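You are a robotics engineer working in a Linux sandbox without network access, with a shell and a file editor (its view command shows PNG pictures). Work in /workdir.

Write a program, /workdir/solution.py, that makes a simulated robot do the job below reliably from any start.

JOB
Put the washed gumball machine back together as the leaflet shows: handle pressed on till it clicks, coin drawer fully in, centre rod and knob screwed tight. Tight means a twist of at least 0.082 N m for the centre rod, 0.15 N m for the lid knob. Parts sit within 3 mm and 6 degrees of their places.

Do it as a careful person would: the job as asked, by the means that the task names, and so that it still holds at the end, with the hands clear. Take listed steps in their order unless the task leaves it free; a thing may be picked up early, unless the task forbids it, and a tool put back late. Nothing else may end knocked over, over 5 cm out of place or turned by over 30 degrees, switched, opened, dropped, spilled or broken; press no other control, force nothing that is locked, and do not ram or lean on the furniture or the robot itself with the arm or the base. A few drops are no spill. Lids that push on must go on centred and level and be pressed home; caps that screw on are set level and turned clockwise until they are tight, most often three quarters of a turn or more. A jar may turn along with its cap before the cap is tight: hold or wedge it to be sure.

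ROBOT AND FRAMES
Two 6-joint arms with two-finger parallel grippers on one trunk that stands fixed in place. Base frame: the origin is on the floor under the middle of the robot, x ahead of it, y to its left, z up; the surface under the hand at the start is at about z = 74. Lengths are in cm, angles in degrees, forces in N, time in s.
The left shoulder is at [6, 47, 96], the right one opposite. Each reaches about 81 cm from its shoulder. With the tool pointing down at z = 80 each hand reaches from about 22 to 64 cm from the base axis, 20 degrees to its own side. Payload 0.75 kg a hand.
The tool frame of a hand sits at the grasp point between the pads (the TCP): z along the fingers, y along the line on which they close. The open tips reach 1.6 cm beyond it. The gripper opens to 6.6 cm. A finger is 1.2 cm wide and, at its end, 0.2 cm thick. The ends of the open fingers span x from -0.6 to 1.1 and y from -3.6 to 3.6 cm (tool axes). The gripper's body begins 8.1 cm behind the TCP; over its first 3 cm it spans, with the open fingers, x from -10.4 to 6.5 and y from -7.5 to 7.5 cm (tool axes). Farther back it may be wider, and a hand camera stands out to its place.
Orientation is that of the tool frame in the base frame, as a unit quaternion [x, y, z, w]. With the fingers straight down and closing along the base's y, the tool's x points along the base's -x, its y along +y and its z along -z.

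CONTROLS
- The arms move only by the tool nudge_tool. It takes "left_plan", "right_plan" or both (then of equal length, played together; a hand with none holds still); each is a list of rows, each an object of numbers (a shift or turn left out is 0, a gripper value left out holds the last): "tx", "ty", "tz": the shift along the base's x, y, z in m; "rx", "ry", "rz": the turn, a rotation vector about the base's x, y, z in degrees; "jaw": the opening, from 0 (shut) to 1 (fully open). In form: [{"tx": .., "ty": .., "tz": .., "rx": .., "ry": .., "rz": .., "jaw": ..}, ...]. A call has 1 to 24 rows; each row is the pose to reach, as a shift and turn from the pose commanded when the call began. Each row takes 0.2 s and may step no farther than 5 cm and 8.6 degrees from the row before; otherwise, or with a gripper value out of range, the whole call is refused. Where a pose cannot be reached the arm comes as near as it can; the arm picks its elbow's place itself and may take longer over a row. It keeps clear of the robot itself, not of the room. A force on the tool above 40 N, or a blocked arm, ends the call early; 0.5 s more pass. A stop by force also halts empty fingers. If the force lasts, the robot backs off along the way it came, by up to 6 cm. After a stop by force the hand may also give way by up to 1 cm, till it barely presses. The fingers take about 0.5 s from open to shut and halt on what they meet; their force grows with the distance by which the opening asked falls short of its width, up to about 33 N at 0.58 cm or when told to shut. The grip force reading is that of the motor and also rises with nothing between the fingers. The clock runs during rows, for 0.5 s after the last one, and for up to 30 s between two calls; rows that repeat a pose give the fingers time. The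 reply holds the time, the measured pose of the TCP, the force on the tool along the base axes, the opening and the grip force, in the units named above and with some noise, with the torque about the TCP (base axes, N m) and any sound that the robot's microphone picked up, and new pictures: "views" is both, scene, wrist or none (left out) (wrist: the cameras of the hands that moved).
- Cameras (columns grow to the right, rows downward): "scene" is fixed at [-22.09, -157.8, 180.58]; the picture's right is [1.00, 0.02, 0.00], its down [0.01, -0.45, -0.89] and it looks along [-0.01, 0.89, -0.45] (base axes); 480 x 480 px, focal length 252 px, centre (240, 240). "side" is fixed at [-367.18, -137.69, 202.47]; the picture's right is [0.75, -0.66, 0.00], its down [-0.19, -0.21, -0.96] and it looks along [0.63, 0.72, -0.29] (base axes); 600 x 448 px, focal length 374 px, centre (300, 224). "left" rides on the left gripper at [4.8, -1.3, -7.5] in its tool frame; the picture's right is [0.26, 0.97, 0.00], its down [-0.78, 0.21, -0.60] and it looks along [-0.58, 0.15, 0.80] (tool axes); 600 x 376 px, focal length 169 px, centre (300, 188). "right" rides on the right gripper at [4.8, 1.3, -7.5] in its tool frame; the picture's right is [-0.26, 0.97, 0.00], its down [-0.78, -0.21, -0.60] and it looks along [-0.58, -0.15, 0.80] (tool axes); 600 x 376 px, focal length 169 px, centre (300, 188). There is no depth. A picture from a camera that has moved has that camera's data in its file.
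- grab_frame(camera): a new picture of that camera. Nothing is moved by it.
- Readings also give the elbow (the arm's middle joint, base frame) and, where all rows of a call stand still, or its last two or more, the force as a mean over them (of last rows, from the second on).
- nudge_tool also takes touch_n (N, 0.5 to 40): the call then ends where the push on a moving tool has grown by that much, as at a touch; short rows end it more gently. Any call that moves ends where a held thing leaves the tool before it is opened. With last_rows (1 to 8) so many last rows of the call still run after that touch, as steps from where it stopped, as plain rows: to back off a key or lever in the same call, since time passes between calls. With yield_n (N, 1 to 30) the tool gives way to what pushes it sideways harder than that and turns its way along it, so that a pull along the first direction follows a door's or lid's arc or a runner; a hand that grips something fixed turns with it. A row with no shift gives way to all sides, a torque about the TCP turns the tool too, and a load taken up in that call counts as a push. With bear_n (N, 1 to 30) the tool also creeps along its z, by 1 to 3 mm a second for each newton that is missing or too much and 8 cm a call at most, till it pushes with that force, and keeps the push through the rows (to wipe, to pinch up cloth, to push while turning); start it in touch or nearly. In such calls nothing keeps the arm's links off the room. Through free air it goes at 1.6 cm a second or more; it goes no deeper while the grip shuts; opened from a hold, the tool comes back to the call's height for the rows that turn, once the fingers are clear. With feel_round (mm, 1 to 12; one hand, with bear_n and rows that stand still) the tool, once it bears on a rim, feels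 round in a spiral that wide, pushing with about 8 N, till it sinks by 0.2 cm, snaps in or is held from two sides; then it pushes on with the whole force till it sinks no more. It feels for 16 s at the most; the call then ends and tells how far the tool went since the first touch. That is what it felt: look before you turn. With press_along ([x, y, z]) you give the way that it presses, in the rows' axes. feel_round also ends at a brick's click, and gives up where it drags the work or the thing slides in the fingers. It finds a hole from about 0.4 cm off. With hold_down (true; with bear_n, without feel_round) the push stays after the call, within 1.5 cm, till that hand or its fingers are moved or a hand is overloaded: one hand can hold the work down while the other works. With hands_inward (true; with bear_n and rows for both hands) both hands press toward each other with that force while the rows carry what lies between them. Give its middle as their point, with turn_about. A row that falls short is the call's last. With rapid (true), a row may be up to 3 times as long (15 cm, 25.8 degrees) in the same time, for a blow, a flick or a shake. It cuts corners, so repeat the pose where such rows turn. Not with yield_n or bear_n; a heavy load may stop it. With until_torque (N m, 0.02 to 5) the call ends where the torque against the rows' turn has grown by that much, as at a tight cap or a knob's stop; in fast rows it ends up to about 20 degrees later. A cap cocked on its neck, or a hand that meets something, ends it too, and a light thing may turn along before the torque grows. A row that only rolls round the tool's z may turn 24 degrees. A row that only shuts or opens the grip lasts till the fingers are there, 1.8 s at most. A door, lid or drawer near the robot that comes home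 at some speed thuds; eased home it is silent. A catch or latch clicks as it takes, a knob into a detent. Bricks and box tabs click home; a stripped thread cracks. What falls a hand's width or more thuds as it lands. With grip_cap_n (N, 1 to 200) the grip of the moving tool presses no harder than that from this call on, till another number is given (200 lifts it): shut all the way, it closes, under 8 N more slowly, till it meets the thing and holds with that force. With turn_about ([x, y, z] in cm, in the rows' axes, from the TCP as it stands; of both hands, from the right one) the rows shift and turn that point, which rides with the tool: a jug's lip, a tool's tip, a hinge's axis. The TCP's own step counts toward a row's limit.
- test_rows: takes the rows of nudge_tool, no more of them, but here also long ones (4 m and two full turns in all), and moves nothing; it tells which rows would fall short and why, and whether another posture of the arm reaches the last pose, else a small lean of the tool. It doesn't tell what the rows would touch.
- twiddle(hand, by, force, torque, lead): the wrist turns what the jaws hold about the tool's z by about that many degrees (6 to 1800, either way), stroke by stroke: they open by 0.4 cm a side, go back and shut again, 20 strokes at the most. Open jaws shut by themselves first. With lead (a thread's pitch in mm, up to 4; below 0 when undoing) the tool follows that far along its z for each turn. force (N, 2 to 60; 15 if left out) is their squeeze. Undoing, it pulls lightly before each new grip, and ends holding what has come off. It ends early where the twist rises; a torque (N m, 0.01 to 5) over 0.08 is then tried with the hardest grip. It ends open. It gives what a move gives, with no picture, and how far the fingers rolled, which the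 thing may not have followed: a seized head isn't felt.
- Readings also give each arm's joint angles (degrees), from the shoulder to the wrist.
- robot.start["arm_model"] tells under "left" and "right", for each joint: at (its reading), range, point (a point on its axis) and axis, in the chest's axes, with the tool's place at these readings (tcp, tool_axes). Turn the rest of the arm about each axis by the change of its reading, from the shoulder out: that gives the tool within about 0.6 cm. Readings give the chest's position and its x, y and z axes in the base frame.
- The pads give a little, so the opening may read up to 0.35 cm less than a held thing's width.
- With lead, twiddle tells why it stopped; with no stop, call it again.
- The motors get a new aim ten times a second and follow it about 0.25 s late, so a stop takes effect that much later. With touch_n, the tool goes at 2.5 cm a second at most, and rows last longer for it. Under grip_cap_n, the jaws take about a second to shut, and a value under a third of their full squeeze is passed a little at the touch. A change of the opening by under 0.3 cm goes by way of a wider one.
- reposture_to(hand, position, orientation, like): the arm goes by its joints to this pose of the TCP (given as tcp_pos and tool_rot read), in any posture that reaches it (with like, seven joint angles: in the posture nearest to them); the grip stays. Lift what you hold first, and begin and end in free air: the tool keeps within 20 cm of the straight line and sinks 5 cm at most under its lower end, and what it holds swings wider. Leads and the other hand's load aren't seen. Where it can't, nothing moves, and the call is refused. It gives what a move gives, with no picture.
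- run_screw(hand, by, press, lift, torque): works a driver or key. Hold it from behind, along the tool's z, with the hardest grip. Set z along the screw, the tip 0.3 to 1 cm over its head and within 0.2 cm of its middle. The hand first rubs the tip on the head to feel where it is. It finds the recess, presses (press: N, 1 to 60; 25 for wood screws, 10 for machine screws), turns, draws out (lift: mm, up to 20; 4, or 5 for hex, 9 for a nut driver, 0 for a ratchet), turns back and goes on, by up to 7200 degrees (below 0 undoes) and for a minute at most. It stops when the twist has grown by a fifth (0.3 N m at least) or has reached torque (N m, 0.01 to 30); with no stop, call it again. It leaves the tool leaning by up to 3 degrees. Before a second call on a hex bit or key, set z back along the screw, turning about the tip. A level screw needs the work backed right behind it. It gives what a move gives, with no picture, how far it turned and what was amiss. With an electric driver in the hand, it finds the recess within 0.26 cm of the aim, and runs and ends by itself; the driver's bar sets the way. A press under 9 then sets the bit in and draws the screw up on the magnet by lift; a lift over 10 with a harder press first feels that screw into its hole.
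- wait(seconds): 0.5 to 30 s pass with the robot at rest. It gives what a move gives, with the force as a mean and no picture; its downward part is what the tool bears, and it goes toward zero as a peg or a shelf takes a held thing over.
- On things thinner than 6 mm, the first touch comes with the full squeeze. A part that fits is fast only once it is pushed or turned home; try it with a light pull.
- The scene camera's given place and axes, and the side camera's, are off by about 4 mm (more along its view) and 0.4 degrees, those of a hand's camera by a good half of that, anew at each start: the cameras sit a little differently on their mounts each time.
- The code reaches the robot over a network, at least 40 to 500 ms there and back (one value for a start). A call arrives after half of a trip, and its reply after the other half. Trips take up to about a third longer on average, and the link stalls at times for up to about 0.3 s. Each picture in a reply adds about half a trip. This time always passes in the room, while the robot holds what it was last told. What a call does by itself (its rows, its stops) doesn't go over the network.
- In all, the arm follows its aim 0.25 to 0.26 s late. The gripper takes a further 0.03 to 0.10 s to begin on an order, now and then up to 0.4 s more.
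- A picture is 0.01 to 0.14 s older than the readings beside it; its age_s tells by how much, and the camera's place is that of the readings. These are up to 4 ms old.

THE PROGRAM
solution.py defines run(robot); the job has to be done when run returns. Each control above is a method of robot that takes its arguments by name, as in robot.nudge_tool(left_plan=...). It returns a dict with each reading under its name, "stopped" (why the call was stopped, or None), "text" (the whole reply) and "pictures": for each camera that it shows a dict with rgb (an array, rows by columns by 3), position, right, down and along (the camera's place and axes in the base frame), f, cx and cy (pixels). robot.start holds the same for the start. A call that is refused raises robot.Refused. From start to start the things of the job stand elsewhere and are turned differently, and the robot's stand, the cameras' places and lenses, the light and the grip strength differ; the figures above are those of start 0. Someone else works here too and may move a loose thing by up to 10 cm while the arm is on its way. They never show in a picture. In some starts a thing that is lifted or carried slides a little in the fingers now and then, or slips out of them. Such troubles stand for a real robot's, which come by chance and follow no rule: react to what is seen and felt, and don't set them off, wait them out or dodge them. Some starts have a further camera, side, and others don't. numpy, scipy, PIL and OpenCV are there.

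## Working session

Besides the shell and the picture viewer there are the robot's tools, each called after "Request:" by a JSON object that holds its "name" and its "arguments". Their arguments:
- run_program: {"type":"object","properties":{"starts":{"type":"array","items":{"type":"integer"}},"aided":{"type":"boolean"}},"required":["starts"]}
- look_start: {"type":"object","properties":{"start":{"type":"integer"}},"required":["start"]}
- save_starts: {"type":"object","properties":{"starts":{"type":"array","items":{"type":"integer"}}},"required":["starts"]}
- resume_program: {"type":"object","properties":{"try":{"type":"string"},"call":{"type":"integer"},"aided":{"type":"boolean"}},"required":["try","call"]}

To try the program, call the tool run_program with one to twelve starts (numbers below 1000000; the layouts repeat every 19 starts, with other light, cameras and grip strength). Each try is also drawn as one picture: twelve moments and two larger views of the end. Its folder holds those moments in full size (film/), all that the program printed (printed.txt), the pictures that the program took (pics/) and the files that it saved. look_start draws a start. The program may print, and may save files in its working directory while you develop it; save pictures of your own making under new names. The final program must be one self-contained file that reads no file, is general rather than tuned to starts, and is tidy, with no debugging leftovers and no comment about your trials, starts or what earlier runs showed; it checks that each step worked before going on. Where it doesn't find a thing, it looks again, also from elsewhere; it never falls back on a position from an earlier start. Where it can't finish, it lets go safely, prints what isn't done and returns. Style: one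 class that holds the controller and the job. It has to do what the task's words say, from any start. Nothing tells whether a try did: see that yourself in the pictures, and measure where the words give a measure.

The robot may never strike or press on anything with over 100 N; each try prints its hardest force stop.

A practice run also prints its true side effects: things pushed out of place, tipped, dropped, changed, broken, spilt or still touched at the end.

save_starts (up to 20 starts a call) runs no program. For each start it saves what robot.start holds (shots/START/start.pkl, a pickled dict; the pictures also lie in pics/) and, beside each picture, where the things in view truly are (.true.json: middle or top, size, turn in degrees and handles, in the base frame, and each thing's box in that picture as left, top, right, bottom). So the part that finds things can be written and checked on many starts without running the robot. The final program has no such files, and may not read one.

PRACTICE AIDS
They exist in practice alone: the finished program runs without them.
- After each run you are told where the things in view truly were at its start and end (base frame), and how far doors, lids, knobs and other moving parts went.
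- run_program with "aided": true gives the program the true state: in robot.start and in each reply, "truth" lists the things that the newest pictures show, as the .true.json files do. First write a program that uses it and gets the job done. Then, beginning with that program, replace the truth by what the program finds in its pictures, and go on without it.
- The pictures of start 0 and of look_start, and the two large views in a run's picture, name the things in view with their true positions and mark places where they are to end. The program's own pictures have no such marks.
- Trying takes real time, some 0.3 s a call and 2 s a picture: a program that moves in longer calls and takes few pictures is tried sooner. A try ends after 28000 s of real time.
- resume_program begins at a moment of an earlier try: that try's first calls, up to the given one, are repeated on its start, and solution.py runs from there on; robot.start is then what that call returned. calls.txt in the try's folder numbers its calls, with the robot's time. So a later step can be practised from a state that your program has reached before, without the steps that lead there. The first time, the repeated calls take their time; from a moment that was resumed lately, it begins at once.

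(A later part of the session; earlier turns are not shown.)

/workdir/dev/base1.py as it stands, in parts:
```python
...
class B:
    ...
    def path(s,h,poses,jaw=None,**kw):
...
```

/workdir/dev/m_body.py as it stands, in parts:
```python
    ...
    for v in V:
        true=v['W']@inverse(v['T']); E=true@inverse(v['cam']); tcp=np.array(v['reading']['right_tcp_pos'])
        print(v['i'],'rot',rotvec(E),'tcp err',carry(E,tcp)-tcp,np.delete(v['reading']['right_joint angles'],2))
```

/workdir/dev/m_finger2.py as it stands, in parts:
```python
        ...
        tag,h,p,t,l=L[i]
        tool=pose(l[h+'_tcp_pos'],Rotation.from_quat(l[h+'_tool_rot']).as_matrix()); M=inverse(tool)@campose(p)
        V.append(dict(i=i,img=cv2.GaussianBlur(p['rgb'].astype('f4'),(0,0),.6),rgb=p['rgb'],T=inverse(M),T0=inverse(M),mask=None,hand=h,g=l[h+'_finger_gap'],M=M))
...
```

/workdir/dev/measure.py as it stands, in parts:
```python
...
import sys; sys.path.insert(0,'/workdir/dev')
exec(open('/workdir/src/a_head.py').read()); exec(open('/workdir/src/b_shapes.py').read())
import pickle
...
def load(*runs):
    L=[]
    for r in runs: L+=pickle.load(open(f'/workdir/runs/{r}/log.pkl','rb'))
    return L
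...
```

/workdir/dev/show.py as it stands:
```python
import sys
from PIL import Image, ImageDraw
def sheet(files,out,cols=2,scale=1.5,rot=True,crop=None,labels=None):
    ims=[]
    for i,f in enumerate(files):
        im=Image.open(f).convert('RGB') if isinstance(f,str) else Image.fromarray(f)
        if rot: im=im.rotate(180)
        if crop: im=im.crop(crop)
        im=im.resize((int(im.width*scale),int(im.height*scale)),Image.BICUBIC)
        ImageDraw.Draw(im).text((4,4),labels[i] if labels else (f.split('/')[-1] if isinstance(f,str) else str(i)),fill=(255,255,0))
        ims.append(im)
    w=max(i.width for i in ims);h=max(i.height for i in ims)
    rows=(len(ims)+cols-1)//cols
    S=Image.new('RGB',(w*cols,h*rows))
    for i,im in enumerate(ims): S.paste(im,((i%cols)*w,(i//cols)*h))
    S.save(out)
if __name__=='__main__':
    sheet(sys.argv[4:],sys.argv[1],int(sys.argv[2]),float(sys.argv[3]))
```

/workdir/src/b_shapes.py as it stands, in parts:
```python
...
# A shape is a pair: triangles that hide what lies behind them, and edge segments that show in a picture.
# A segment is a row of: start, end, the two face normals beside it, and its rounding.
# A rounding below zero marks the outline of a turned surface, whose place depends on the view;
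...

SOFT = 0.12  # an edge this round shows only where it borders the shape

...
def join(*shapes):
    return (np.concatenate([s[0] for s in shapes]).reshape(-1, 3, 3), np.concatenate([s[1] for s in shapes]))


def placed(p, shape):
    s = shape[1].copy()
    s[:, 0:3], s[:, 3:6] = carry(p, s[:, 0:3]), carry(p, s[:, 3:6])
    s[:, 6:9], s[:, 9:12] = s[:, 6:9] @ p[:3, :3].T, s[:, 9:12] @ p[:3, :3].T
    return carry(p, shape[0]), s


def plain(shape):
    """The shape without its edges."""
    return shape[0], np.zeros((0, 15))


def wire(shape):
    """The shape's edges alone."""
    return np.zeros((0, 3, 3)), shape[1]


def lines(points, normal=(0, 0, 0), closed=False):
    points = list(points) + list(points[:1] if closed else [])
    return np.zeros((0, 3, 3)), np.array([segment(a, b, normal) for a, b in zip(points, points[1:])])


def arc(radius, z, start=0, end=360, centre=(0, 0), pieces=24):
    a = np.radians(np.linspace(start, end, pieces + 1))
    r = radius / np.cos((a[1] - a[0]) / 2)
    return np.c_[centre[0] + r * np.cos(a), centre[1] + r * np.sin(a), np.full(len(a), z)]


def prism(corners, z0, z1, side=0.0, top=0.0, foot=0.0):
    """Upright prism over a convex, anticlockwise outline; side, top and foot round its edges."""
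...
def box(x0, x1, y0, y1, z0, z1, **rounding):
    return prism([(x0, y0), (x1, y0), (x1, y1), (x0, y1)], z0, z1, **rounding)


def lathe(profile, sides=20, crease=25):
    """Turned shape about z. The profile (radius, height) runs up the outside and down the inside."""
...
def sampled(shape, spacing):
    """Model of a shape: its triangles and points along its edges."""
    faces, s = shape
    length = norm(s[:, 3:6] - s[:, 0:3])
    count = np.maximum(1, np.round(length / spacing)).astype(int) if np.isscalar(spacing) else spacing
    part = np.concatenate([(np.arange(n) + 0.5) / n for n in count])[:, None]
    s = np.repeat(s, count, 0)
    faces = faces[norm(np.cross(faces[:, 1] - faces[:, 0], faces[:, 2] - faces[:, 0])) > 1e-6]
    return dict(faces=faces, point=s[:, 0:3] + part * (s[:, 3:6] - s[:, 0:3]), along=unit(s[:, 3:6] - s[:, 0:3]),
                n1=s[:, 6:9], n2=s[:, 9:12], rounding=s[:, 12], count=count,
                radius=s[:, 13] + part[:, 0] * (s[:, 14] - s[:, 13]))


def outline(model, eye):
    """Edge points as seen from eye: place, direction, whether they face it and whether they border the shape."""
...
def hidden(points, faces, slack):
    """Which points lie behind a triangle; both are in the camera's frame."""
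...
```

View /tmp/a.png

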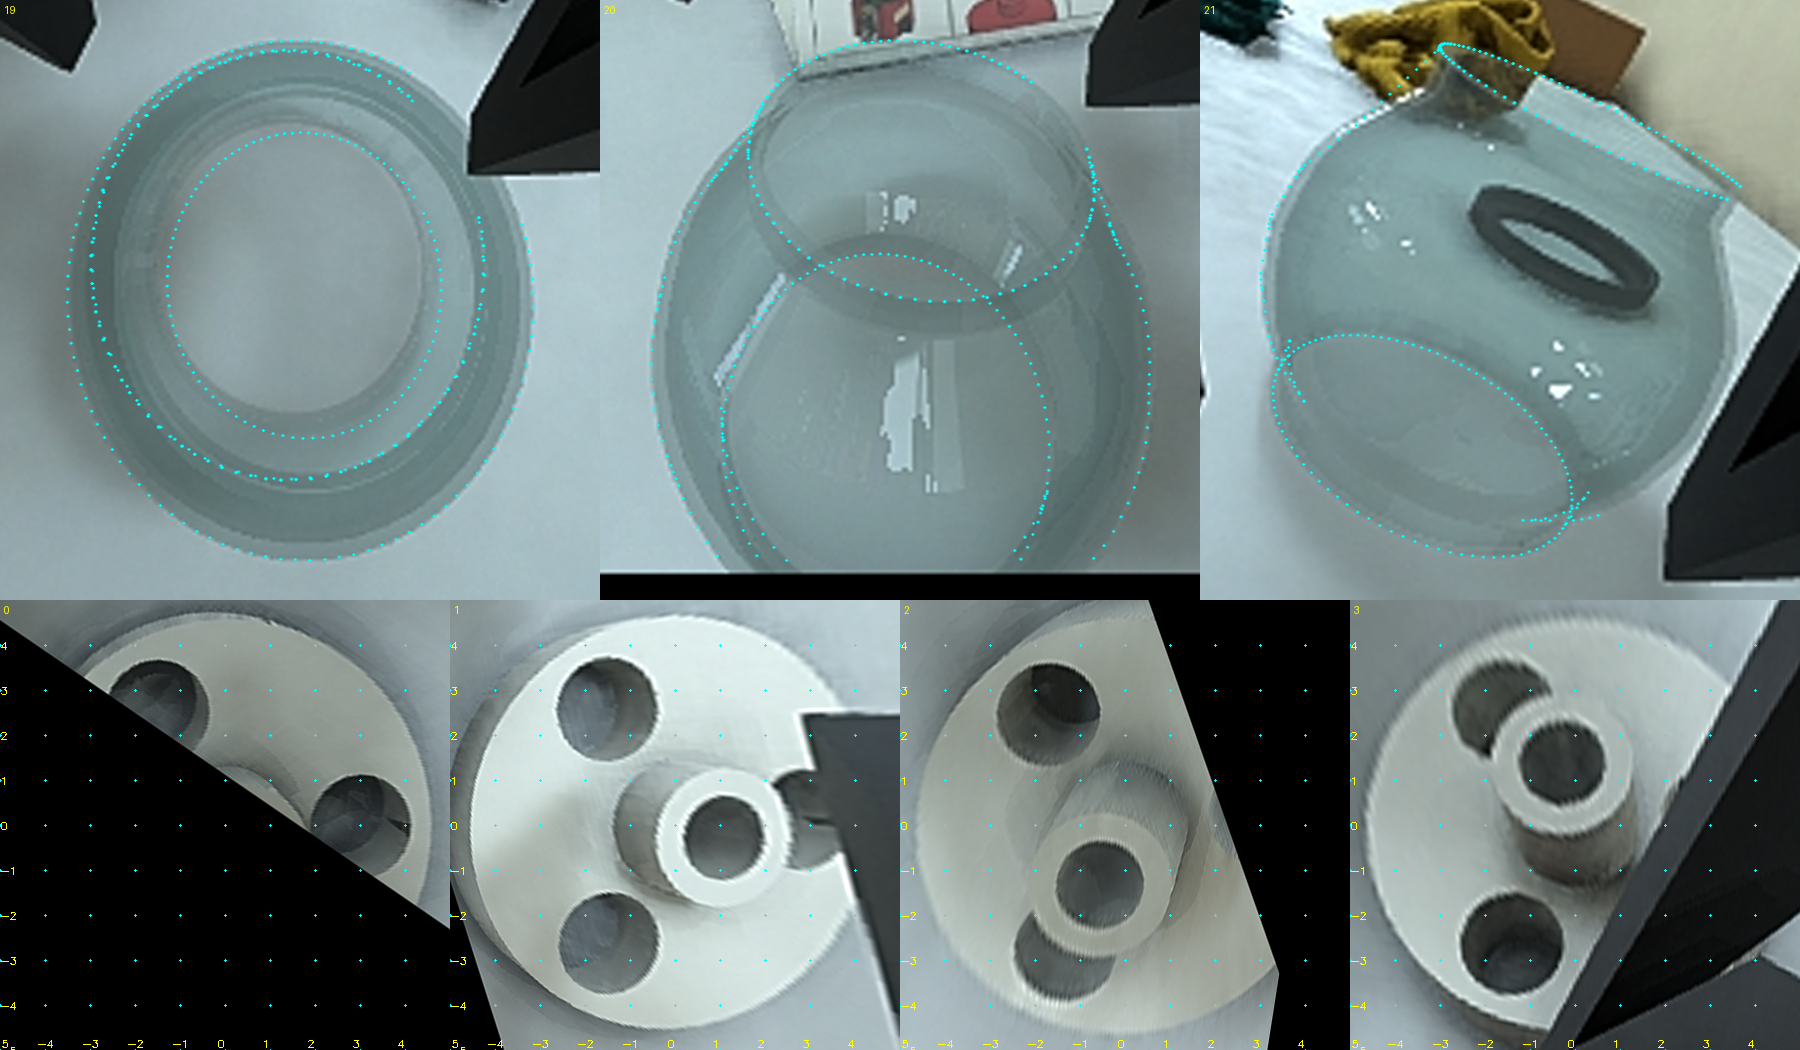

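```bash
cd /workdir && export OMP_NUM_THREADS=1 && cat > src/a_head.py <<'E'
"""Puts the gumball machine together, guided by part models that are fitted to the hand cameras' pictures.

Lengths are in cm and angles in degrees. A pose is a 4 x 4 matrix; most functions also take stacks of them.
"""
from itertools import product
from types import SimpleNamespace

import cv2
import numpy as np
from scipy.linalg import block_diag
from scipy.spatial.transform import Rotation

X, Y, Z = np.eye(3)
TABLE = 74.0


# ---------------------------------------------------------------- poses

def norm(v):
    return np.linalg.norm(v, axis=-1)


def dot(a, b):
    return (a * b).sum(-1)


def unit(v):
    return v / np.maximum(norm(v), 1e-9)[..., None]


def wrap(angle, period=360):
    return (angle + period / 2) % period - period / 2


def angle_between(a, b):
    return np.degrees(np.arccos(np.clip(dot(unit(a), unit(b)), -1, 1)))


def turn(vector):
    """Rotation matrix of a rotation vector."""
    vector = np.asarray(vector, float)
    return Rotation.from_rotvec(vector.reshape(-1, 3), degrees=True).as_matrix().reshape(vector.shape + (3,))


def rotvec(p):
    return Rotation.from_matrix(p[..., :3, :3].reshape(-1, 3, 3)).as_rotvec(degrees=True).reshape(p.shape[:-2] + (3,))


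def pose(position=(0, 0, 0), rotation=np.eye(3)):
    out = np.zeros(np.broadcast_shapes(np.shape(position)[:-1], rotation.shape[:-2]) + (4, 4))
    out[..., :3, :3], out[..., :3, 3], out[..., 3, 3] = rotation, position, 1
    return out


def shift(x=0, y=0, z=0):
    return pose(np.stack(np.broadcast_arrays(x, y, z), -1))


def spin(axis, angle):
    """Turn about X, Y or Z."""
    a, k = np.radians(angle), int(axis.argmax())
    i, j = (k + 1) % 3, (k + 2) % 3
    out = np.zeros(np.shape(a) + (4, 4))
    out[..., k, k] = out[..., 3, 3] = 1
    out[..., i, i] = out[..., j, j] = np.cos(a)
    out[..., j, i], out[..., i, j] = np.sin(a), -np.sin(a)
    return out


def inverse(p):
    back = np.swapaxes(p[..., :3, :3], -1, -2)
    return pose(-(back @ p[..., :3, 3:])[..., 0], back)


def carry(p, points):
    """Points (or one point) of a frame, as they lie when the frame has pose p."""
    points = np.asarray(points, float)
    return points @ np.swapaxes(p[..., :3, :3], -1, -2) + (p[..., :3, 3] if points.ndim == 1 or p.ndim == 2 else p[..., None, :3, 3])


def moved(p, step):
    """The pose after a step (three shifts, three turns) in its own axes."""
    return p @ pose(step[..., :3], turn(step[..., 3:]))


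def step_between(a, b):
    d = inverse(a) @ b
    return np.concatenate([d[..., :3, 3], rotvec(d)], -1)


def spread(*sigmas):
    """Covariance of a step; two values stand for all shifts and all turns."""
    return np.diag(np.repeat(sigmas, 6 // len(sigmas)) ** 2.0)


def seen_from(p, covariance):
    """Covariance of a frame's step, as the step of the frame that has pose p in it."""
    back, lever = p[:3, :3].T, np.cross(p[:3, 3], np.eye(3))
    m = np.block([[back, np.radians(back @ lever)], [np.zeros((3, 3)), back]])
    return m @ covariance @ m.T


def heading(p):
    return np.degrees(np.arctan2(p[..., 1, 0] - p[..., 0, 1], p[..., 0, 0] + p[..., 1, 1]))


def grid(*axes):
    """All combinations of the values, as one flat array for each axis."""
    return [a.ravel() for a in np.meshgrid(*axes, indexing='ij')]
E
cat > src/c_parts.py <<'E'


# ---------------------------------------------------------------- the parts
# Each part's frame lies under its middle as it stands on the table. The body's front is its -y side.

def rectangle(x0, x1, y0, y1, z=0.0, normal=(0, 0, 0)):
    return lines([(x0, y0, z), (x1, y0, z), (x1, y1, z), (x0, y1, z)], normal, closed=True)


def mirrored(x0, x1, *rest, **rounding):
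    return join(box(x0, x1, *rest, **rounding), box(-x1, -x0, *rest, **rounding))


def body_shape():
    half, bore, floor, notch = 5.5, 4.8, 6.2, 0.95
    start = np.degrees(np.arcsin(notch / bore))
    rim = arc(bore, 9, start, 180 - start, pieces=12)
    inner = rim[:, :2]
    outer = inner * half / np.abs(inner).max(1)[:, None]
    outer[[0, 3, 9, 12]] = (half, notch), (half, half), (-half, half), (-half, notch)
    cut = [(x, y, z) for x in (inner[0, 0], half) for y, z in ((-notch, 9), (-notch, 8.2), (notch, 8.2), (notch, 9))]
    wall = join(*[plain(prism([inner[i], outer[i], outer[i + 1], inner[i + 1]], floor, 9)) for i in range(12)],
                plain(box(bore, half, -notch, notch, floor, 8.2)), lines(rim), lines(cut[:4]), lines(cut[4:]),
                lines([cut[3], cut[7], (half, 5.1, 9)]), lines([cut[0], cut[4], (half, -5.1, 9)]),
                lines([(-5.1, half, 9), (5.1, half, 9)]))
    sides = box(-half, half, -half, half, 0, 9, side=0.44)[1][np.arange(12) % 3 != 1]
    front, flank = spin(X, 90), spin(Z, 90) @ spin(X, 90)
    return join(plain(box(-half, half, -half, half, 0, floor)), wall, placed(spin(Z, 180), wall), (NO_FACES, sides),
                lines(arc(bore - 0.02, floor)), lines(arc(1.12, floor + 0.02, centre=(0, -3), pieces=16)),
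                lathe([(0.71, floor), (0.71, 8.2), (0.31, 8.2), (0.31, 8.19)], 10),
                placed(flank, join(rectangle(-4.02, 4.02, 3.84, 6.43, half, Z), rectangle(-2.1, 2.1, 0.6, 2.9, half, Z))),
                placed(front, rectangle(-1.3, 1.3, 1.18, 3.38, half, Z)),
                mirrored(2.6, 3.11, -6, -half, 0, 8.5), mirrored(2.1, 3.11, -6.3, -6, 0, 8.5),
                box(-2.6, 2.6, -6.3, -half, 0, 0.5))


def drawer_shape():
    return join(box(-4.05, 1.68, -1.98, 1.98, 0, 2.19, side=0.25), box(1.68, 1.94, -2.4, 2.4, 0, 2.7),
                box(1.94, 4.05, -0.56, 0.56, 0.75, 2.17, side=0.1, top=0.1, foot=0.1))


def chute_shape():
    frame = join(mirrored(1.28, 2.5, 1.12, 1.5, 0, 3.4), box(-2.5, 2.5, 1.12, 1.5, 0, 0.73),
                 box(-2.5, 2.5, 1.12, 1.5, 2.88, 3.4), box(-1.27, 1.27, -1.5, 1.12, 0.17, 0.4))
    window = join(*[placed(spin(X, 90), rectangle(-1.28, 1.28, 0.73, 2.88, -y)) for y in (1.12, 1.5)])
    return join(plain(frame), wire(box(-2.5, 2.5, 1.12, 1.5, 0, 3.4)), window,
                mirrored(1.27, 1.55, -1.5, 1.12, 0.17, 2.16), box(-1.27, 1.27, -1.5, -1.2, 0.17, 1.38))


def plate_shape():
    shaft = join(lathe([(0.9, 0.39), (0.9, 0.7), (0, 0.7)]), box(-0.3, 0.3, -0.3, 0.3, 0.7, 1.6, top=0.08))
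    return join(box(-2.5, 2.5, -2.39, 2.39, 0, 0.39), box(-1.5, 1.5, 1, 2.33, 0.39, 1.68, side=0.06, top=0.06),
                rectangle(-1.42, 1.42, 1.08, 2.3, 1.69), placed(shift(0, -0.91), shaft))


def handle_shape():
    return join(box(-1.9, 1.9, -0.54, 0.54, 1.12, 2.39, side=0.25, top=0.25, foot=0.25),
                box(-0.7, 0.7, -0.7, 0.7, 0, 1.06))


def wheel_shape():
    holes = [placed(spin(Z, a), lines(arc(1.1, 1, centre=(3, 0), pieces=14))) for a in (0, 120, 240)]
    return join(lathe([(4.6, 0), (4.6, 1), (1.39, 1), (1.39, 1.98), (0.83, 1.98), (0.83, 0)]), *holes)


def baffle_shape():
    half = join(box(4.55, 5.4, -0.85, 0.85, 0, 0.29), rectangle(-1.39, 1.39, 1.62, 3.89, 0.29))
    return join(lathe([(4.6, 0), (4.6, 0.29), (1.13, 0.29), (1.13, 1.5), (0.5, 1.5), (0.5, 0)]),
                half, placed(spin(Z, 180), half))


def rod_shape():
    return join(lathe([(0.3, 0), (0.3, 2.1)], 8), prism(carry(spin(Z, np.arange(30, 360, 60)), X * 0.7)[:, :2], 2.1, 11.45),
                lathe([(0.3, 11.45), (0.3, 13.9), (0, 14)], 8))


def rest_shape():
    return join(box(-3, 3, -3, 3, 0, 0.5), lathe([(1.59, 0.5), (1.59, 3), (0, 3)]))


def ring_shape():
    return lathe([(4.7, 0), (4.7, 0.6), (5.5, 0.6), (5.5, 1.6), (5, 1.6), (5, 0.9), (4.2, 0.9), (4.2, 0)], 32)


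def globe_shape():
    belly = lathe([(4.8, 0), (4.8, 1.1), (5.7, 2.3), (6.22, 3.5), (6.4, 4.7), (6.15, 5.9), (5.35, 7.3), (4.1, 9), (4.1, 10)],
                  crease=90)[1]
    return join((NO_FACES, belly[belly[:, 12] != 0]), lines(arc(4.8, 0, pieces=32)), lines(arc(4.1, 10, pieces=32)))


def lid_shape():
    return lathe([(4.55, 0), (4.55, 0.89), (1.32, 1.23), (1.32, 2.31), (0.39, 2.31), (0.39, 1)])


def knob_shape():
    return lathe([(1.28, 0), (1.28, 1.38), (0.85, 1.7), (0, 1.8)])


def solid(x, y, z, rounded=False):
    """Upright block, or cylinder, between the given bounds; the hands keep clear of these."""
    low, high = np.transpose([(-v, v) if np.isscalar(v) else v for v in (x, y, z)]).astype(float)
    return SimpleNamespace(middle=(low + high) / 2, half=(high - low) / 2, radius=rounded * (high[0] - low[0]) / 2)


def disc(radius, z0, z1):
    return solid(radius, radius, (z0, z1), rounded=True)


def part(title, shape, spacing, solids, seat=None, period=360):
    """Seat is the part's pose in the finished machine, period the turn after which it looks the same (0: round)."""
    return SimpleNamespace(title=title, shape=shape, spacing=spacing, model=sampled(shape, spacing), solids=solids,
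                           seat=seat, period=period)


PARTS = dict(
    body=part('body', body_shape(), 0.4, [solid(5.5, 5.5, (0, 9)), solid(3.1, (-6.3, -5.5), (0, 8.5))], np.eye(4)),
    drawer=part('coin drawer', drawer_shape(), 0.2, [solid((-4.05, 1.94), 2.4, (0, 2.7)), solid((1.94, 4.05), 0.6, (0, 2.2))],
                shift(3.82, 0, 0.62)),
    chute=part('chute', chute_shape(), 0.2, [solid(2.5, (1.1, 1.5), (0, 3.4)), solid(1.55, 1.5, (0, 2.2))],
               shift(0, -7.06, 0.5)),
    plate=part('coin plate', plate_shape(), 0.2, [solid(2.5, 2.4, (0, 0.4)), solid(1.5, (-1.3, 2.4), (0, 1.7))],
               shift(0, -5.555, 6.29) @ spin(X, 90)),
    handle=part('handle', handle_shape(), 0.12, [solid(1.9, 0.7, (0, 2.4))], shift(0, -6.255, 5.38) @ spin(X, 90), 180),
    wheel=part('dispensing wheel', wheel_shape(), 0.35, [disc(4.6, 0, 1), disc(1.4, 0, 2)], shift(z=6.2), 120),
    baffle=part('baffle plate', baffle_shape(), 0.35, [disc(4.6, 0, 0.3), solid(5.4, 0.85, (0, 0.3)), disc(1.15, 0, 1.5)],
                shift(z=8.2), 180),
    rod=part('centre rod', rod_shape(), 0.25, [disc(0.7, 0, 14)], shift(z=7.6), 60),
    ring=part('globe ring', ring_shape(), 0.4, [disc(5.5, 0, 1.6)], shift(z=8.4), 0),
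    globe=part('globe', globe_shape(), 0.4, [disc(4.8, 0, 1), disc(6.4, 1, 8), disc(4.4, 8, 10)], shift(z=9.3), 0),
    lid=part('lid', lid_shape(), 0.35, [disc(4.55, 0, 1.2), disc(1.32, 0, 2.3)], shift(z=18.7), 0),
    knob=part('lid knob', knob_shape(), 0.15, [disc(1.3, 0, 1.8)], shift(z=21), 0),
    rest=part('rod rest', rest_shape(), 0.3, [solid(3, 3, (0, 0.5)), disc(1.6, 0, 3)], period=90))
E
python - <<'E'
s=open('/workdir/src/b_shapes.py').read()
s=s.replace("SOFT = 0.12","NO_FACES, NO_EDGES = np.zeros((0, 3, 3)), np.zeros((0, 15))\nSOFT = 0.12",1)
a,b=s.split("SOFT = 0.12",1)
b=b.replace("np.zeros((0, 3, 3))","NO_FACES").replace("np.zeros((0, 15))","NO_EDGES")
open('/workdir/src/b_shapes.py','w').write(a+"SOFT = 0.12"+b)
E
cat > src/d_arm.py <<'E'


# ---------------------------------------------------------------- the arms

SIDES = {'right': 1, 'left': -1}
UPPER_ARM, FOREARM, HAND, BEND = 30.585, 30.0, 19.97, 11.23
LOWEST, HIGHEST = np.array([-175, -104, 2, -175, -105, -175.]), np.array([175, 70, 178, 175, 126, 175.])
PLAY = np.array([0.14, 0.8, 0.42, 0.12, 0.3, 0.12])  # how far a joint's aim must lead before friction lets it go
OPEN = 6.6
PINCH = np.array([0.35, 0, 1.0])  # where the fingertips hold a thing, in the tool's frame
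DOWN = spin(Y, 180)


def shoulder(side):
    return np.array([6, -47 * SIDES[side], 96.])


def links(side, q):
    """Poses of the upper arm, forearm, wrist and tool."""
    s, q = SIDES[side], np.moveaxis(q, -1, 0)
    upper = pose(shoulder(side)) @ spin(Z, s * q[0]) @ spin(Y, q[1] + BEND)
    fore = upper @ shift(z=UPPER_ARM) @ spin(Y, q[2] - BEND)
    wrist = fore @ shift(z=FOREARM) @ spin(Z, s * q[3]) @ spin(Y, q[4])
    return upper, fore, wrist, wrist @ shift(z=HAND) @ spin(Z, s * q[5])


def tool_at(side, q):
    return links(side, q)[3]


def postures(side, tool):
    """The two sets of joint angles that reach a tool pose (wrist bent either way); NaN where out of reach."""
    s, w = SIDES[side], carry(tool, -HAND * Z) - shoulder(side)
    d = np.where(norm(w) < UPPER_ARM + FOREARM, np.maximum(norm(w), 2), np.nan)
    swing, drop = np.degrees(np.arctan2(w[..., 1], w[..., 0])), angle_between(w, Z)
    up, down = (np.degrees(np.arccos((a * a + d * d - b * b) / (2 * a * d)))
                for a, b in ((UPPER_ARM, FOREARM), (FOREARM, UPPER_ARM)))
    m = inverse(spin(Z, swing) @ spin(Y, drop + down)) @ tool
    return np.stack([np.stack([s * swing, drop - up - BEND, up + down + BEND,
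                               s * np.degrees(np.arctan2(f * m[..., 1, 2], f * m[..., 0, 2])),
                               f * np.degrees(np.arccos(np.clip(m[..., 2, 2], -1, 1))),
                               s * np.degrees(np.arctan2(f * m[..., 2, 1], -f * m[..., 2, 0]))], -1) for f in (1, -1)])


def posture_near(side, tool, q):
    both = postures(side, tool)
    both = q + wrap(both - q)
    first = np.abs(both[0] - q).sum(-1) < np.abs(both[1] - q).sum(-1)
    return np.where(first[..., None], both[0], both[1])


def leeway(q):
    """How far the joints are from their limits, a stretched elbow and a straight wrist; negative if out of reach."""
    room = np.minimum(np.minimum(q - LOWEST, HIGHEST - q).min(-1), np.minimum(q[..., 2] - 22, np.abs(q[..., 4]) - 10))
    return np.nan_to_num(room, nan=-99)


def gravity_loads(side, q):
    """Rough torque of the arm's own weight on each joint (N m)."""
    upper, fore, wrist, _ = links(side, q)
    masses = [(0.8, carry(upper, 20 * Z)), (0.8, carry(fore, 15 * Z)), (0.9, carry(wrist, 8 * Z))]
    loads = np.zeros(np.shape(q))
    for joint, frame, axis, first in ((1, upper, 1, 0), (2, fore, 1, 1), (3, fore, 2, 2), (4, wrist, 1, 2)):
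        lever = sum(mass * (middle - frame[..., :3, 3]) for mass, middle in masses[first:])
        loads[..., joint] = 0.0981 * dot(np.cross(lever, -Z), frame[..., :3, axis])
    return loads * [1, 1, 1, SIDES[side], 1, 1]


def true_angles(side, errors, q):
    """Joint angles corrected for the offsets of their readings and for their sag."""
    return q + errors[..., :6] + errors[..., 6:12] * gravity_loads(side, q)


def read_angles(side, state):
    """The joint readings, refined with the more finely given places of tool and elbow."""
    given = np.delete(state[side + '_joint angles'], 2).astype(float)
    tool = pose(state[side + '_tcp_pos'], Rotation.from_quat(state[side + '_tool_rot']).as_matrix())
    q = given + np.r_[np.zeros((1, 6)), np.eye(6)] * 0.01
    _, fore, _, tools = links(side, q)
    misfit = np.c_[step_between(tool, tools) / np.repeat([0.01, 0.05], 3),
                   (fore[:, :3, 3] - state[side + '_elbow']) / 0.03, (q - given) / 0.04]
    return given - 0.01 * np.linalg.lstsq((misfit[1:] - misfit[0]).T, misfit[0], rcond=None)[0]


def hand_balls(side, gap):
    """Balls (x, y, z, radius) that cover the hand; the first six are the fingers' ends."""
    finger = [(0.37, 0.2, 1.1, 0.45), (0.3, 0.4, 0, 0.75), (0.15, 0.8, -1.8, 1.25), (0, 1.3, -4, 1.9), (0.6, 1.6, -6.2, 2.4)]
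    balls = [(x, s * (gap / 2 + y), z, r) for x, y, z, r in finger for s in (1, -1)]
    balls += [(0, y, -9.9, 2.2) for y in (-5.8, -3, 0, 3, 5.8)] + [(4.7, 1.3 * SIDES[side], -8.8, 1.9)]
    balls += [(x, y, -12, 2.9) for x in (-4, -7.8) for y in (-1.7, 1.7)]
    return np.array(balls + [(0, 0, -13.5, 4), (0, 0, -19, 4.2)])


def arm_balls(side, q, hand):
    """Middles and radii of the balls that cover hand and arm."""
    upper, fore, _, tool = links(side, q)
    middles = [carry(tool, hand[:, :3]), carry(fore, np.outer([0, 7, 14, 20, 25], Z)), carry(upper, np.outer([10, 20], Z))]
    return np.concatenate(middles, -2), np.r_[hand[:, 3], 5.5, 4.5, 4, 4, 4, 5.5, 5.5]


def distance_to(block, points):
    d = np.abs(points - block.middle) - block.half + (block.radius, block.radius, 0)
    flat = norm(np.maximum(d[..., :2], 0)) + np.minimum(d[..., :2].max(-1), 0) - block.radius
    return np.hypot(np.maximum(flat, 0), np.maximum(d[..., 2], 0)) + np.minimum(np.maximum(flat, d[..., 2]), 0)


def balls_of(blocks, size=1.2):
    """Balls that cover some blocks."""
    balls = []
    for b in blocks:
        r = min(b.half.min() + 0.15, size)
        room = np.maximum(b.half - r + 0.1, 0)
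        points = np.transpose(grid(*[np.linspace(-v, v, int(np.ceil(v / 1.6)) + 1) for v in room]))
        if b.radius:
            points[:, :2] *= np.minimum(1, room[0] / np.maximum(norm(points[:, :2]), 1e-6))[:, None]
        outermost = (np.abs(points) > room - 0.01)[:, room > 0.5].any(1) | (norm(points[:, :2]) > room[0] - 0.01)
        balls.append(np.c_[points[outermost] + b.middle, np.full(outermost.sum(), r)])
    return np.concatenate(balls)
E
cat > src/e_vision.py <<'E'


# ---------------------------------------------------------------- pictures

def finger_shape(gap):
    """Edges of the fingers, by which a camera finds how it sits on its hand."""
    def at(s, x, z, out=0.0):
        return x, s * (gap / 2 + 0.005 + 0.097 * (1.56 - z) + out), z
    return join(*[shape for s in (1, -1) for shape in (
        lines([at(s, -2.072, -4), at(s, -0.086, 1.56), at(s, 0.829, 1.56)], -s * Y),
        lines([at(s, 0.829, 1.56, 0.407), at(s, 1.591, -2, 1.446)], X),
        lines([at(s, -1.074, -4), at(s, 0.286, -0.197)], -s * Y),
        lines([at(s, 1.034, -4), at(s, 0.697, -2.289)], -s * Y))])


FINGER_HULLS = (
    [(-0.09, 0, 1.56), (0.83, 0, 1.56), (0.83, 0.42, 1.56), (-2.1, 0.55, -4), (1.93, 0.55, -4), (1.6, 1.82, -2), (1.6, 2.3, -4)],
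    [(x, y, z) for x, z in ((1.7, -3.5), (2.5, -4.2), (2.95, -5), (3.1, -5.7), (2.9, -6.4), (0, -5)) for y in (0.6, 2.75)],
    [(x, y, z) for x, z in ((-2.1, -3.9), (2.6, -6.3), (1.5, -8), (-2.6, -7.5)) for y in (0.5, 2.75)])


def pixels(view, points):
    return points[..., :2] / np.maximum(points[..., 2:], 0.2) * view.focal + view.centre


def rays(view, uv):
    return np.concatenate([(uv - view.centre) / view.focal, np.ones(np.shape(uv)[:-1] + (1,))], -1)


def finger_mask(view, mount, gap):
    mask = np.zeros(view.image.shape[:2], np.uint8)
    for s, hull in product((1, -1), FINGER_HULLS):
        uv = pixels(view, carry(inverse(mount), (np.array(hull) + Y * gap / 2) * (1, s, 1)))
        cv2.fillConvexPoly(mask, cv2.convexHull(np.round(uv).astype(np.int32)), 1)
    mask[-28:] = 1
    mask = cv2.dilate(mask, cv2.getStructuringElement(cv2.MORPH_ELLIPSE, (7, 7)))
    return cv2.copyMakeBorder(mask[2:-2, 2:-2], 2, 2, 2, 2, cv2.BORDER_CONSTANT, value=1)


def look_up(image, uv, kind=cv2.INTER_LINEAR):
    """The image's values at any array of pixel places."""
    flat = uv.reshape(-1, uv.shape[-2], 2).astype(np.float32)
    out = cv2.remap(image, flat, None, kind, borderMode=cv2.BORDER_REPLICATE)
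    return out.reshape(uv.shape[:-1] + image.shape[2:])


def edges_in(view, model, seen, blockers=NO_FACES):
    """The model's edge points that show when it has pose seen in the camera's frame."""
    p, t, out, facing, border = outline(model, inverse(seen)[:3, 3])
    points = carry(seen, p)
    uv = pixels(view, points)
    show = np.flatnonzero(facing & (points[:, 2] > 1) & (look_up(view.mask, uv, cv2.INTER_NEAREST) == 0))
    faces = np.concatenate([carry(seen, model['faces']), blockers])
    show = show[~hidden(points[show], faces, 0.06 + 2.2 * np.maximum(model['rounding'][show], 0))]
    p, points, uv = p[show], points[show], uv[show]
    along = (pixels(view, points + 0.01 * t[show] @ seen[:3, :3].T) - uv) / 0.01
    normal = unit(along)[:, ::-1] * (-1, 1)
    pull = (np.c_[normal, -dot(normal, points[:, :2]) / points[:, 2]] * view.focal / points[:, 2:]) @ seen[:3, :3]
    sign = np.where(dot(pull, out[show]) < 0, -1, 1)[:, None]
    return SimpleNamespace(uv=uv, normal=normal * sign, slope=np.c_[pull, np.radians(np.cross(p, pull))] * sign,
                           border=border[show], weight=np.minimum(norm(along) * model['spacing'][show] / 4, 1),
                           share=len(show) / max(facing.sum(), 1))


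def contrast_across(view, edges, offsets, width):
    """How fast the colour changes along each edge point's normal."""
    line = edges.uv[:, None] + offsets[:, None] * edges.normal[:, None]
    along = edges.normal[:, None, ::-1] * (-1, 1)
    colours = np.mean([look_up(view.image, line + k * along, cv2.INTER_CUBIC) for k in np.linspace(-width, width, 4)], 0)
    change = norm(np.gradient(colours, offsets, axis=1)) / 1.73
    return change * (look_up(view.mask, line, cv2.INTER_NEAREST) == 0)


def nearest_edges(view, edges, reach):
    """For each edge point, how far along its normal the picture has an edge, and how clear that is."""
    offsets = np.arange(-reach - 3, reach + 3.01, 0.5)
    change = contrast_across(view, edges, offsets, 1.5)
    peak = (change >= cv2.dilate(change, np.ones((1, 3)))) & (change > 0.45 * cv2.dilate(change, np.ones((1, 9))))
    peak &= np.abs(offsets) <= reach + 0.5
    best = (peak * change / (change + 6) * np.exp(-0.5 * (offsets / (0.6 * reach)) ** 2)).argmax(1).clip(1, len(offsets) - 2)
    a, b, c = (change[np.arange(len(best)), best + k] for k in (-1, 0, 1))
    found = peak[np.arange(len(best)), best] & (a > 0) & (c > 0)
    return offsets[best] + found * 0.25 * (a - c) / np.minimum(a - 2 * b + c, -1e-6), found * b ** 2 / (b ** 2 + 9)


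def rough_fit(view, model, seen, doubt, blockers):
    """Searches the whole range of doubt (a covariance) for the poses whose edges lie best on the picture's."""
    edges = edges_in(view, model, seen, blockers)
    if len(edges.uv) < 12:
        return [seen]
    values, vectors = np.linalg.eigh(doubt)
    root = vectors * np.sqrt(np.maximum(values, 0))
    keep = np.linspace(0, len(edges.uv) - 1, min(len(edges.uv), 220)).astype(int)
    slope, weight = (edges.slope @ root)[keep], edges.weight[keep] / edges.weight[keep].sum()
    scatter = np.percentile(norm(slope), 80)
    if scatter < 1:
        return [seen]
    reach = int(np.clip(3.5 * scatter, 6, 70))
    change = contrast_across(view, edges, np.arange(-reach, reach + 1.), 2.5)[keep]
    change = change ** 2 / (change ** 2 + 36)
    change -= 0.7 * cv2.blur(change, (13, 1))
    random = np.random.default_rng(0)
    tries = random.normal(size=(5000, 6)) * 1.2
    for blur in [b for b in (6, 4, 2.7, 1.8) if b < scatter / 2.5] + [1.2, 0.8, 0.6]:
        soft = cv2.GaussianBlur(cv2.dilate(change, np.ones((1, 2 * int(blur) + 1))), (0, 0), sigmaX=blur, sigmaY=0.01)
        soft[:, [0, -1]] = 0
        at = np.clip(np.rint(tries @ slope.T).astype(int) + reach, 0, 2 * reach)
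        best = tries[np.argsort(0.004 * dot(tries, tries) - soft[np.arange(len(keep)), at] @ weight)[:80]]
        nearby = np.linalg.cholesky(np.linalg.inv((slope.T * weight) @ slope / (0.45 * blur) ** 2 + 8 * np.eye(6)))
        tries = np.r_[best, np.repeat(best, 25, 0) + random.normal(size=(2000, 6)) @ nearby.T]
    rivals = [b for b in best if np.sqrt(((slope @ (b - best[0])) ** 2) @ weight) > 2]
    return [moved(seen, root @ b) for b in [best[0]] + rivals[:1]]


def fine_fit(view, model, seen, expected, doubt, blockers):
    """Pulls the pose onto the nearest edges. Gives the pose, what the picture tells of it, and the share that fits."""
    prior = np.linalg.inv(doubt + spread(0.002, 0.01))
    for reach in (5, 3.5, 2.5, 2, 1.5, 1.5):
        edges = edges_in(view, model, seen, blockers)
        if edges.weight.sum() < 6:
            return SimpleNamespace(seen=seen, knowledge=np.zeros((6, 6)), score=0, share=0, worth=-1)
        miss, clear = nearest_edges(view, edges, reach)
        weight = edges.weight * clear / (1 + (miss / (0.35 * reach)) ** 2)
        weight *= 1 / 0.35 ** 2 / np.sqrt(1 + edges.weight.sum() / 20)
        knowledge = (edges.slope.T * weight) @ edges.slope
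        seen = moved(seen, np.linalg.solve(knowledge + prior, edges.slope.T @ (weight * miss) + prior @ step_between(seen, expected)))
    score = (clear * np.exp(-0.5 * (miss / 0.7) ** 2)) @ edges.weight / edges.weight.sum()
    away = step_between(expected, seen)
    return SimpleNamespace(seen=seen, knowledge=knowledge, score=score, share=edges.share,
                           worth=score - 0.004 * away @ prior @ away)


def fit(view, model, expected, doubt, blockers=NO_FACES):
    """The model's pose in the camera's frame, given where it is expected and the doubt of that."""
    starts = rough_fit(view, model, expected, doubt, blockers)
    if np.abs(step_between(expected, starts[0]) / np.repeat([0.3, 2], 3)).max() > 1:
        starts += rough_fit(view, model, starts[0], doubt * 0.1, blockers)[:1]
    if starts[0] is not expected:
        starts.append(expected)
    return max((fine_fit(view, model, s, expected, doubt, blockers) for s in starts), key=lambda f: f.worth)
E
python - <<'E'
s=open('/workdir/src/b_shapes.py').read()
s=s.replace("    s = np.repeat(s, count, 0)\n","    s = np.repeat(s, count, 0)\n")
s=s.replace("count=count,\n","count=count, spacing=np.repeat(length / count, count),\n")
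open('/workdir/src/b_shapes.py','w').write(s)
E
cat > dev/lib.py <<'E'
import sys,glob,pickle; sys.path.insert(0,'/workdir/dev')
for _f in sorted(glob.glob('/workdir/src/[a-e]_*.py')): exec(compile(open(_f).read(),_f,'exec'))
from show import sheet
np.set_printoptions(precision=2,suppress=True,linewidth=200)
def campose(p):
    u,_,vt=np.linalg.svd(np.c_[p['right'],p['down'],p['along']]); return pose(p['position'],u@vt)
def mkview(p):
    return SimpleNamespace(image=cv2.GaussianBlur(p['rgb'].astype('f4'),(0,0),.6),focal=p['f'],centre=np.array([p['cx'],p['cy']])-.5,mask=np.zeros(p['rgb'].shape[:2],'u1'))
E
cat > /tmp/t.py <<'E'
exec(open('/workdir/dev/lib.py').read())
import time
L=pickle.load(open('/workdir/runs/006_start17/log.pkl','rb')); ims=[]
for ids in ((15,13,11,9),(22,18)):
    for i in ids:
        tag,h,p,t,l=L[i]; v=mkview(p); q=read_angles(h,l); M=inverse(tool_at(h,q))@campose(p)
        if i==ids[0]:
            t0=time.time(); f=fit(v,sampled(finger_shape(l[h+'_finger_gap']),.15),inverse(M),seen_from(inverse(M),spread(.25,.25))); mount=inverse(f.seen); print(f.score,step_between(M,mount),time.time()-t0)
        m=finger_mask(v,mount,l[h+'_finger_gap']); im=(255*(p['rgb']/255)**.6).astype('u1')
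        cv2.drawContours(im,cv2.findContours(m,cv2.RETR_LIST,cv2.CHAIN_APPROX_NONE)[0],-1,(0,255,0),1); ims.append(im)
for i in (0,2,3,5,6,7):
    tag,h,p,t,l=L[i]; v=mkview(p); q=read_angles('right',l); c,r=arm_balls('right',q,hand_balls('right',l['right_finger_gap']))
    P=carry(inverse(campose(p)),c); im=(255*(p['rgb']/255)**.6).astype('u1')
    for u,z,rr in zip(pixels(v,P),P[:,2],r):
        if z>3: cv2.circle(im,tuple(int(x) for x in u),int(rr/z*169),(0,255,0),1)
    ims.append(im)
sheet(ims,'/tmp/a.png',3,1,False)
print(np.abs(postures('left',tool_at('left',q))-q).sum(1), gravity_loads('right',q))
E
python /tmp/t.py
```

```text
0.9250924255619509 [0.14 0.   0.04 0.02 0.04 0.01] 1.3496921062469482
0.9204336347121594 [ 0.02  0.11  0.15 -0.05 -0.17  0.13] 0.11815690994262695
[  0.   523.01] [ 0.    7.45  3.75 -0.02 -0.02  0.  ]
```

View /tmp/a.png

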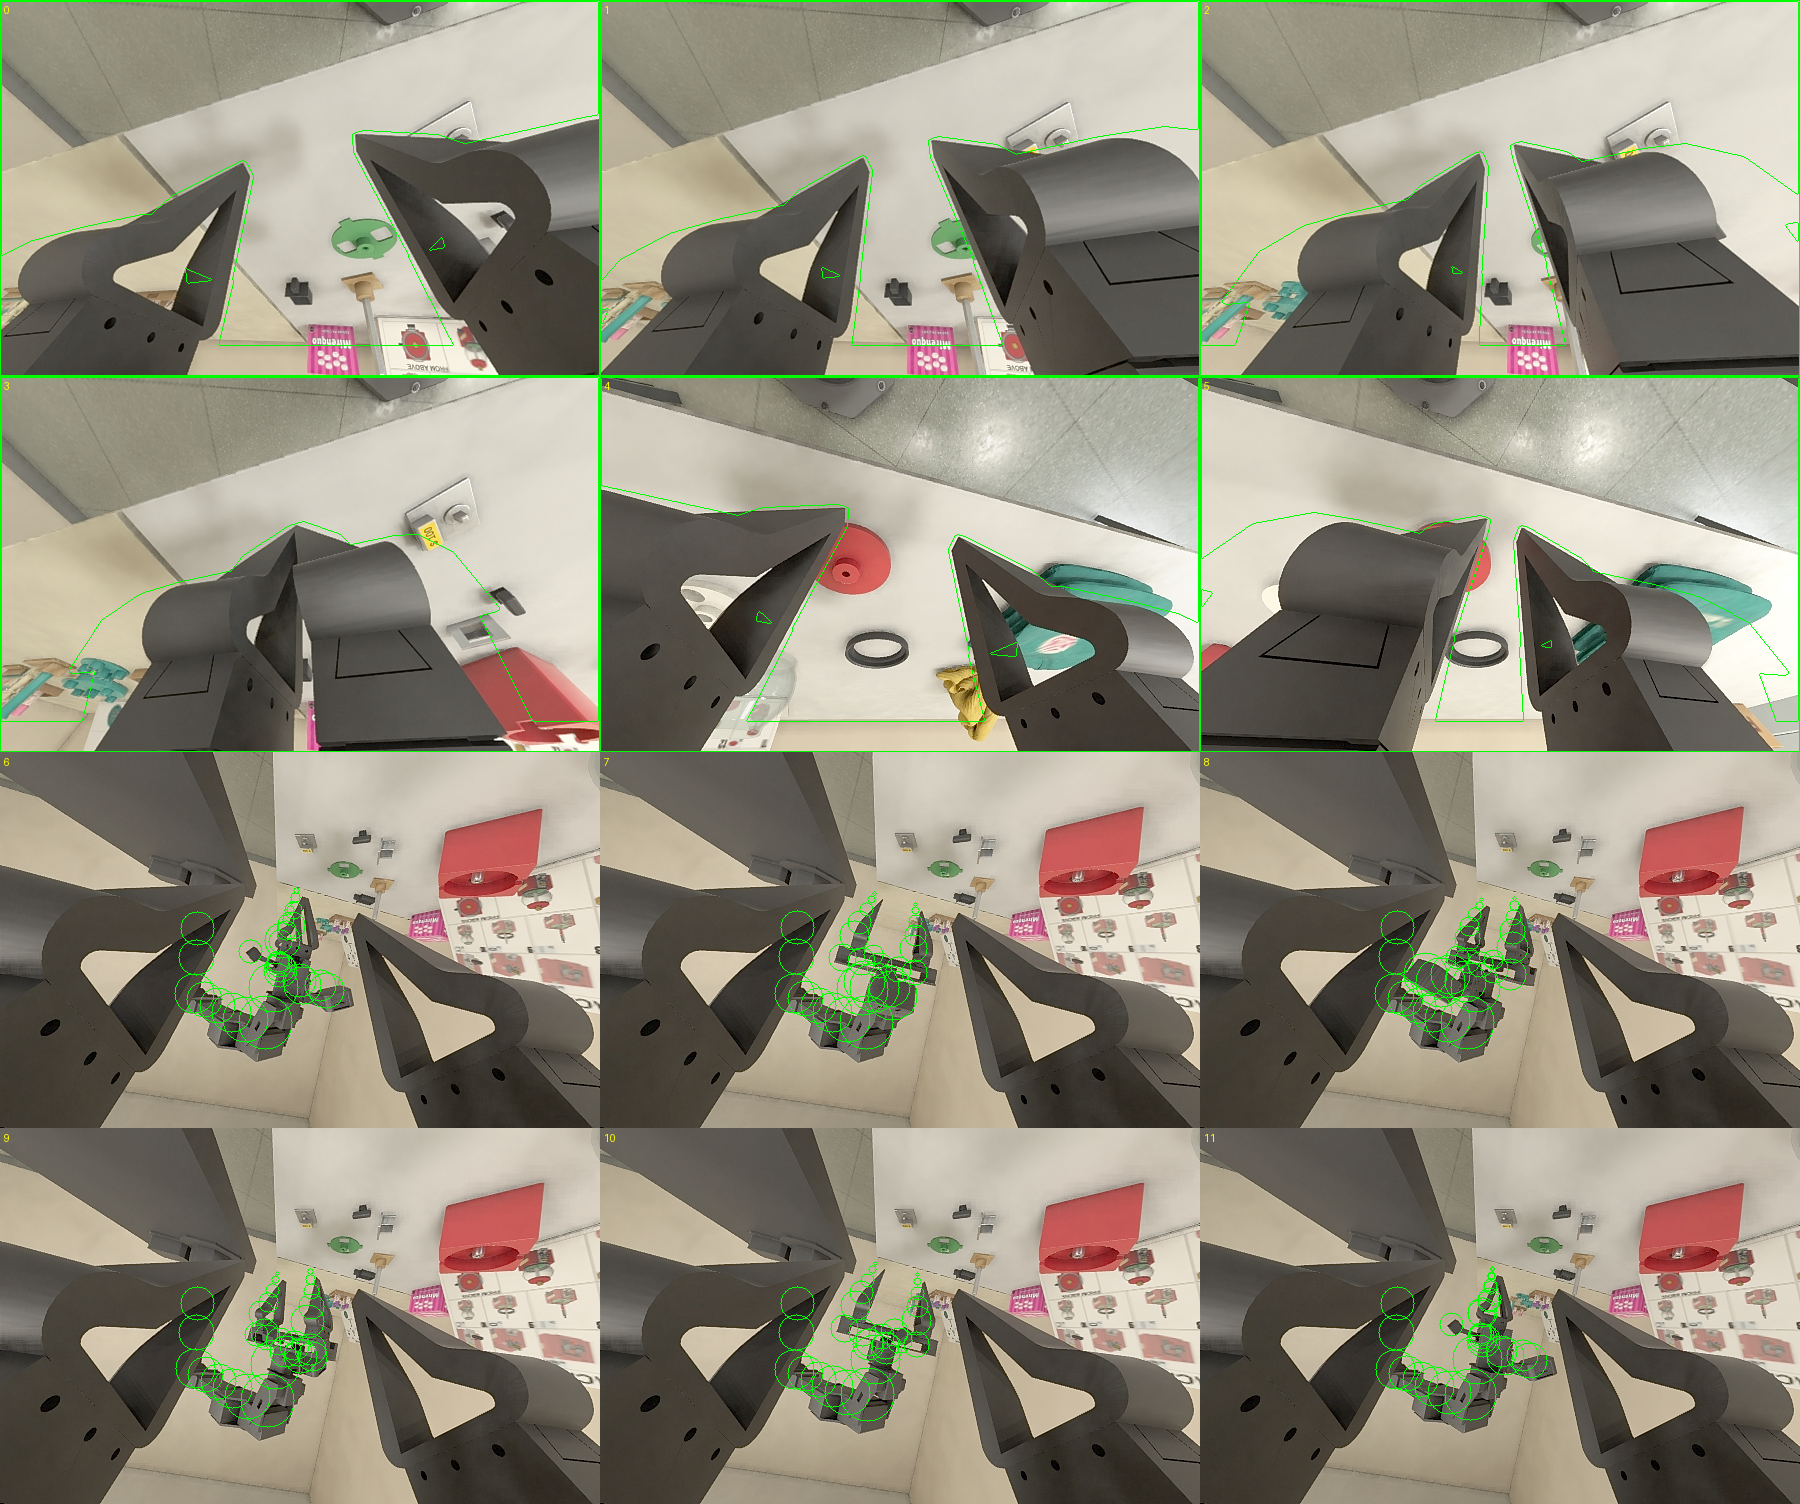

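```bash
cd /workdir && export OMP_NUM_THREADS=1 && sed -i 's/for y in (0.6, 2.75)\]/for y in (0.6, 2.25)]/; s/for y in (0.5, 2.75)\]/for y in (0.5, 2.3)]/; s/((1.7, -3.5), (2.5, -4.2), (2.95, -5), (3.1, -5.7), (2.9, -6.4), (0, -5))/((1.7, -3.5), (2.45, -4.2), (2.9, -5), (3.05, -5.7), (2.9, -6.4), (-1, -4))/' src/e_vision.py && cat > dev/truth.py <<'E'
import json,glob
NAMES={'gumball machine body':'body','coin drawer':'drawer','gumball chute':'chute','coin plate':'plate','turning handle':'handle','dispensing wheel':'wheel','baffle plate':'baffle','centre rod':'rod','globe ring':'ring','gumball globe':'globe','globe lid':'lid','lid knob':'knob','rod rest':'rest','leaflet':'leaflet'}
def layout(s):
    T={}
    for f in glob.glob(f'/workdir/shots/{s}/pics/*.true.json'):
        d=json.load(open(f))
        for t in (d if isinstance(d,list) else d.get('things',d)): T[NAMES[t['name']]]=t
    return T
E
cat > /tmp/t.py <<'E'
exec(open('/workdir/dev/lib.py').read())
from truth import *
ims=[]
for s in range(19):
    T=layout(s); d=pickle.load(open(f'/workdir/shots/{s}/start.pkl','rb'))
    if 'leaflet' in T: print(s,{k:v for k,v in T['leaflet'].items() if k not in('name','box')})
    gx,gy=np.meshgrid(np.arange(105,5,-.4),np.arange(85,-85,-.4),indexing='ij'); P=np.stack([gx,gy,gx*0+74],-1); out=np.zeros(P.shape,'f4'); best=np.full(gx.shape,1e9)
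    for h in ('left','right'):
        p=d['pictures'][h]; v=mkview(p); M=inverse(tool_at(h,read_angles(h,d)))@campose(p); m=finger_mask(v,M,6.6)
        c=carry(inverse(campose(p)),P); uv=pixels(v,c); ok=(look_up(m,uv,cv2.INTER_NEAREST)==0)&(c[...,2]>1)&(norm(c)<best)
        out[ok]=look_up(v.image,uv)[ok]; best[ok]=norm(c)[ok]
    im=out.astype('u1').copy()
    for k,t in T.items(): cv2.circle(im,(int((85-t['centre'][1])/.4),int((105-t['centre'][0])/.4)),2,(0,255,255),-1)
    ims.append(im)
sheet(ims,'/tmp/a.png',4,1,False)
E
python /tmp/t.py
```

```text
4 {'centre': [78.4, 6.1, 87.3], 'size': [42.0, 19.3, 26.5], 'yaw': -86.0, 'tilt': 0, 'foot_top_z': [74.0, 100.5]}
```

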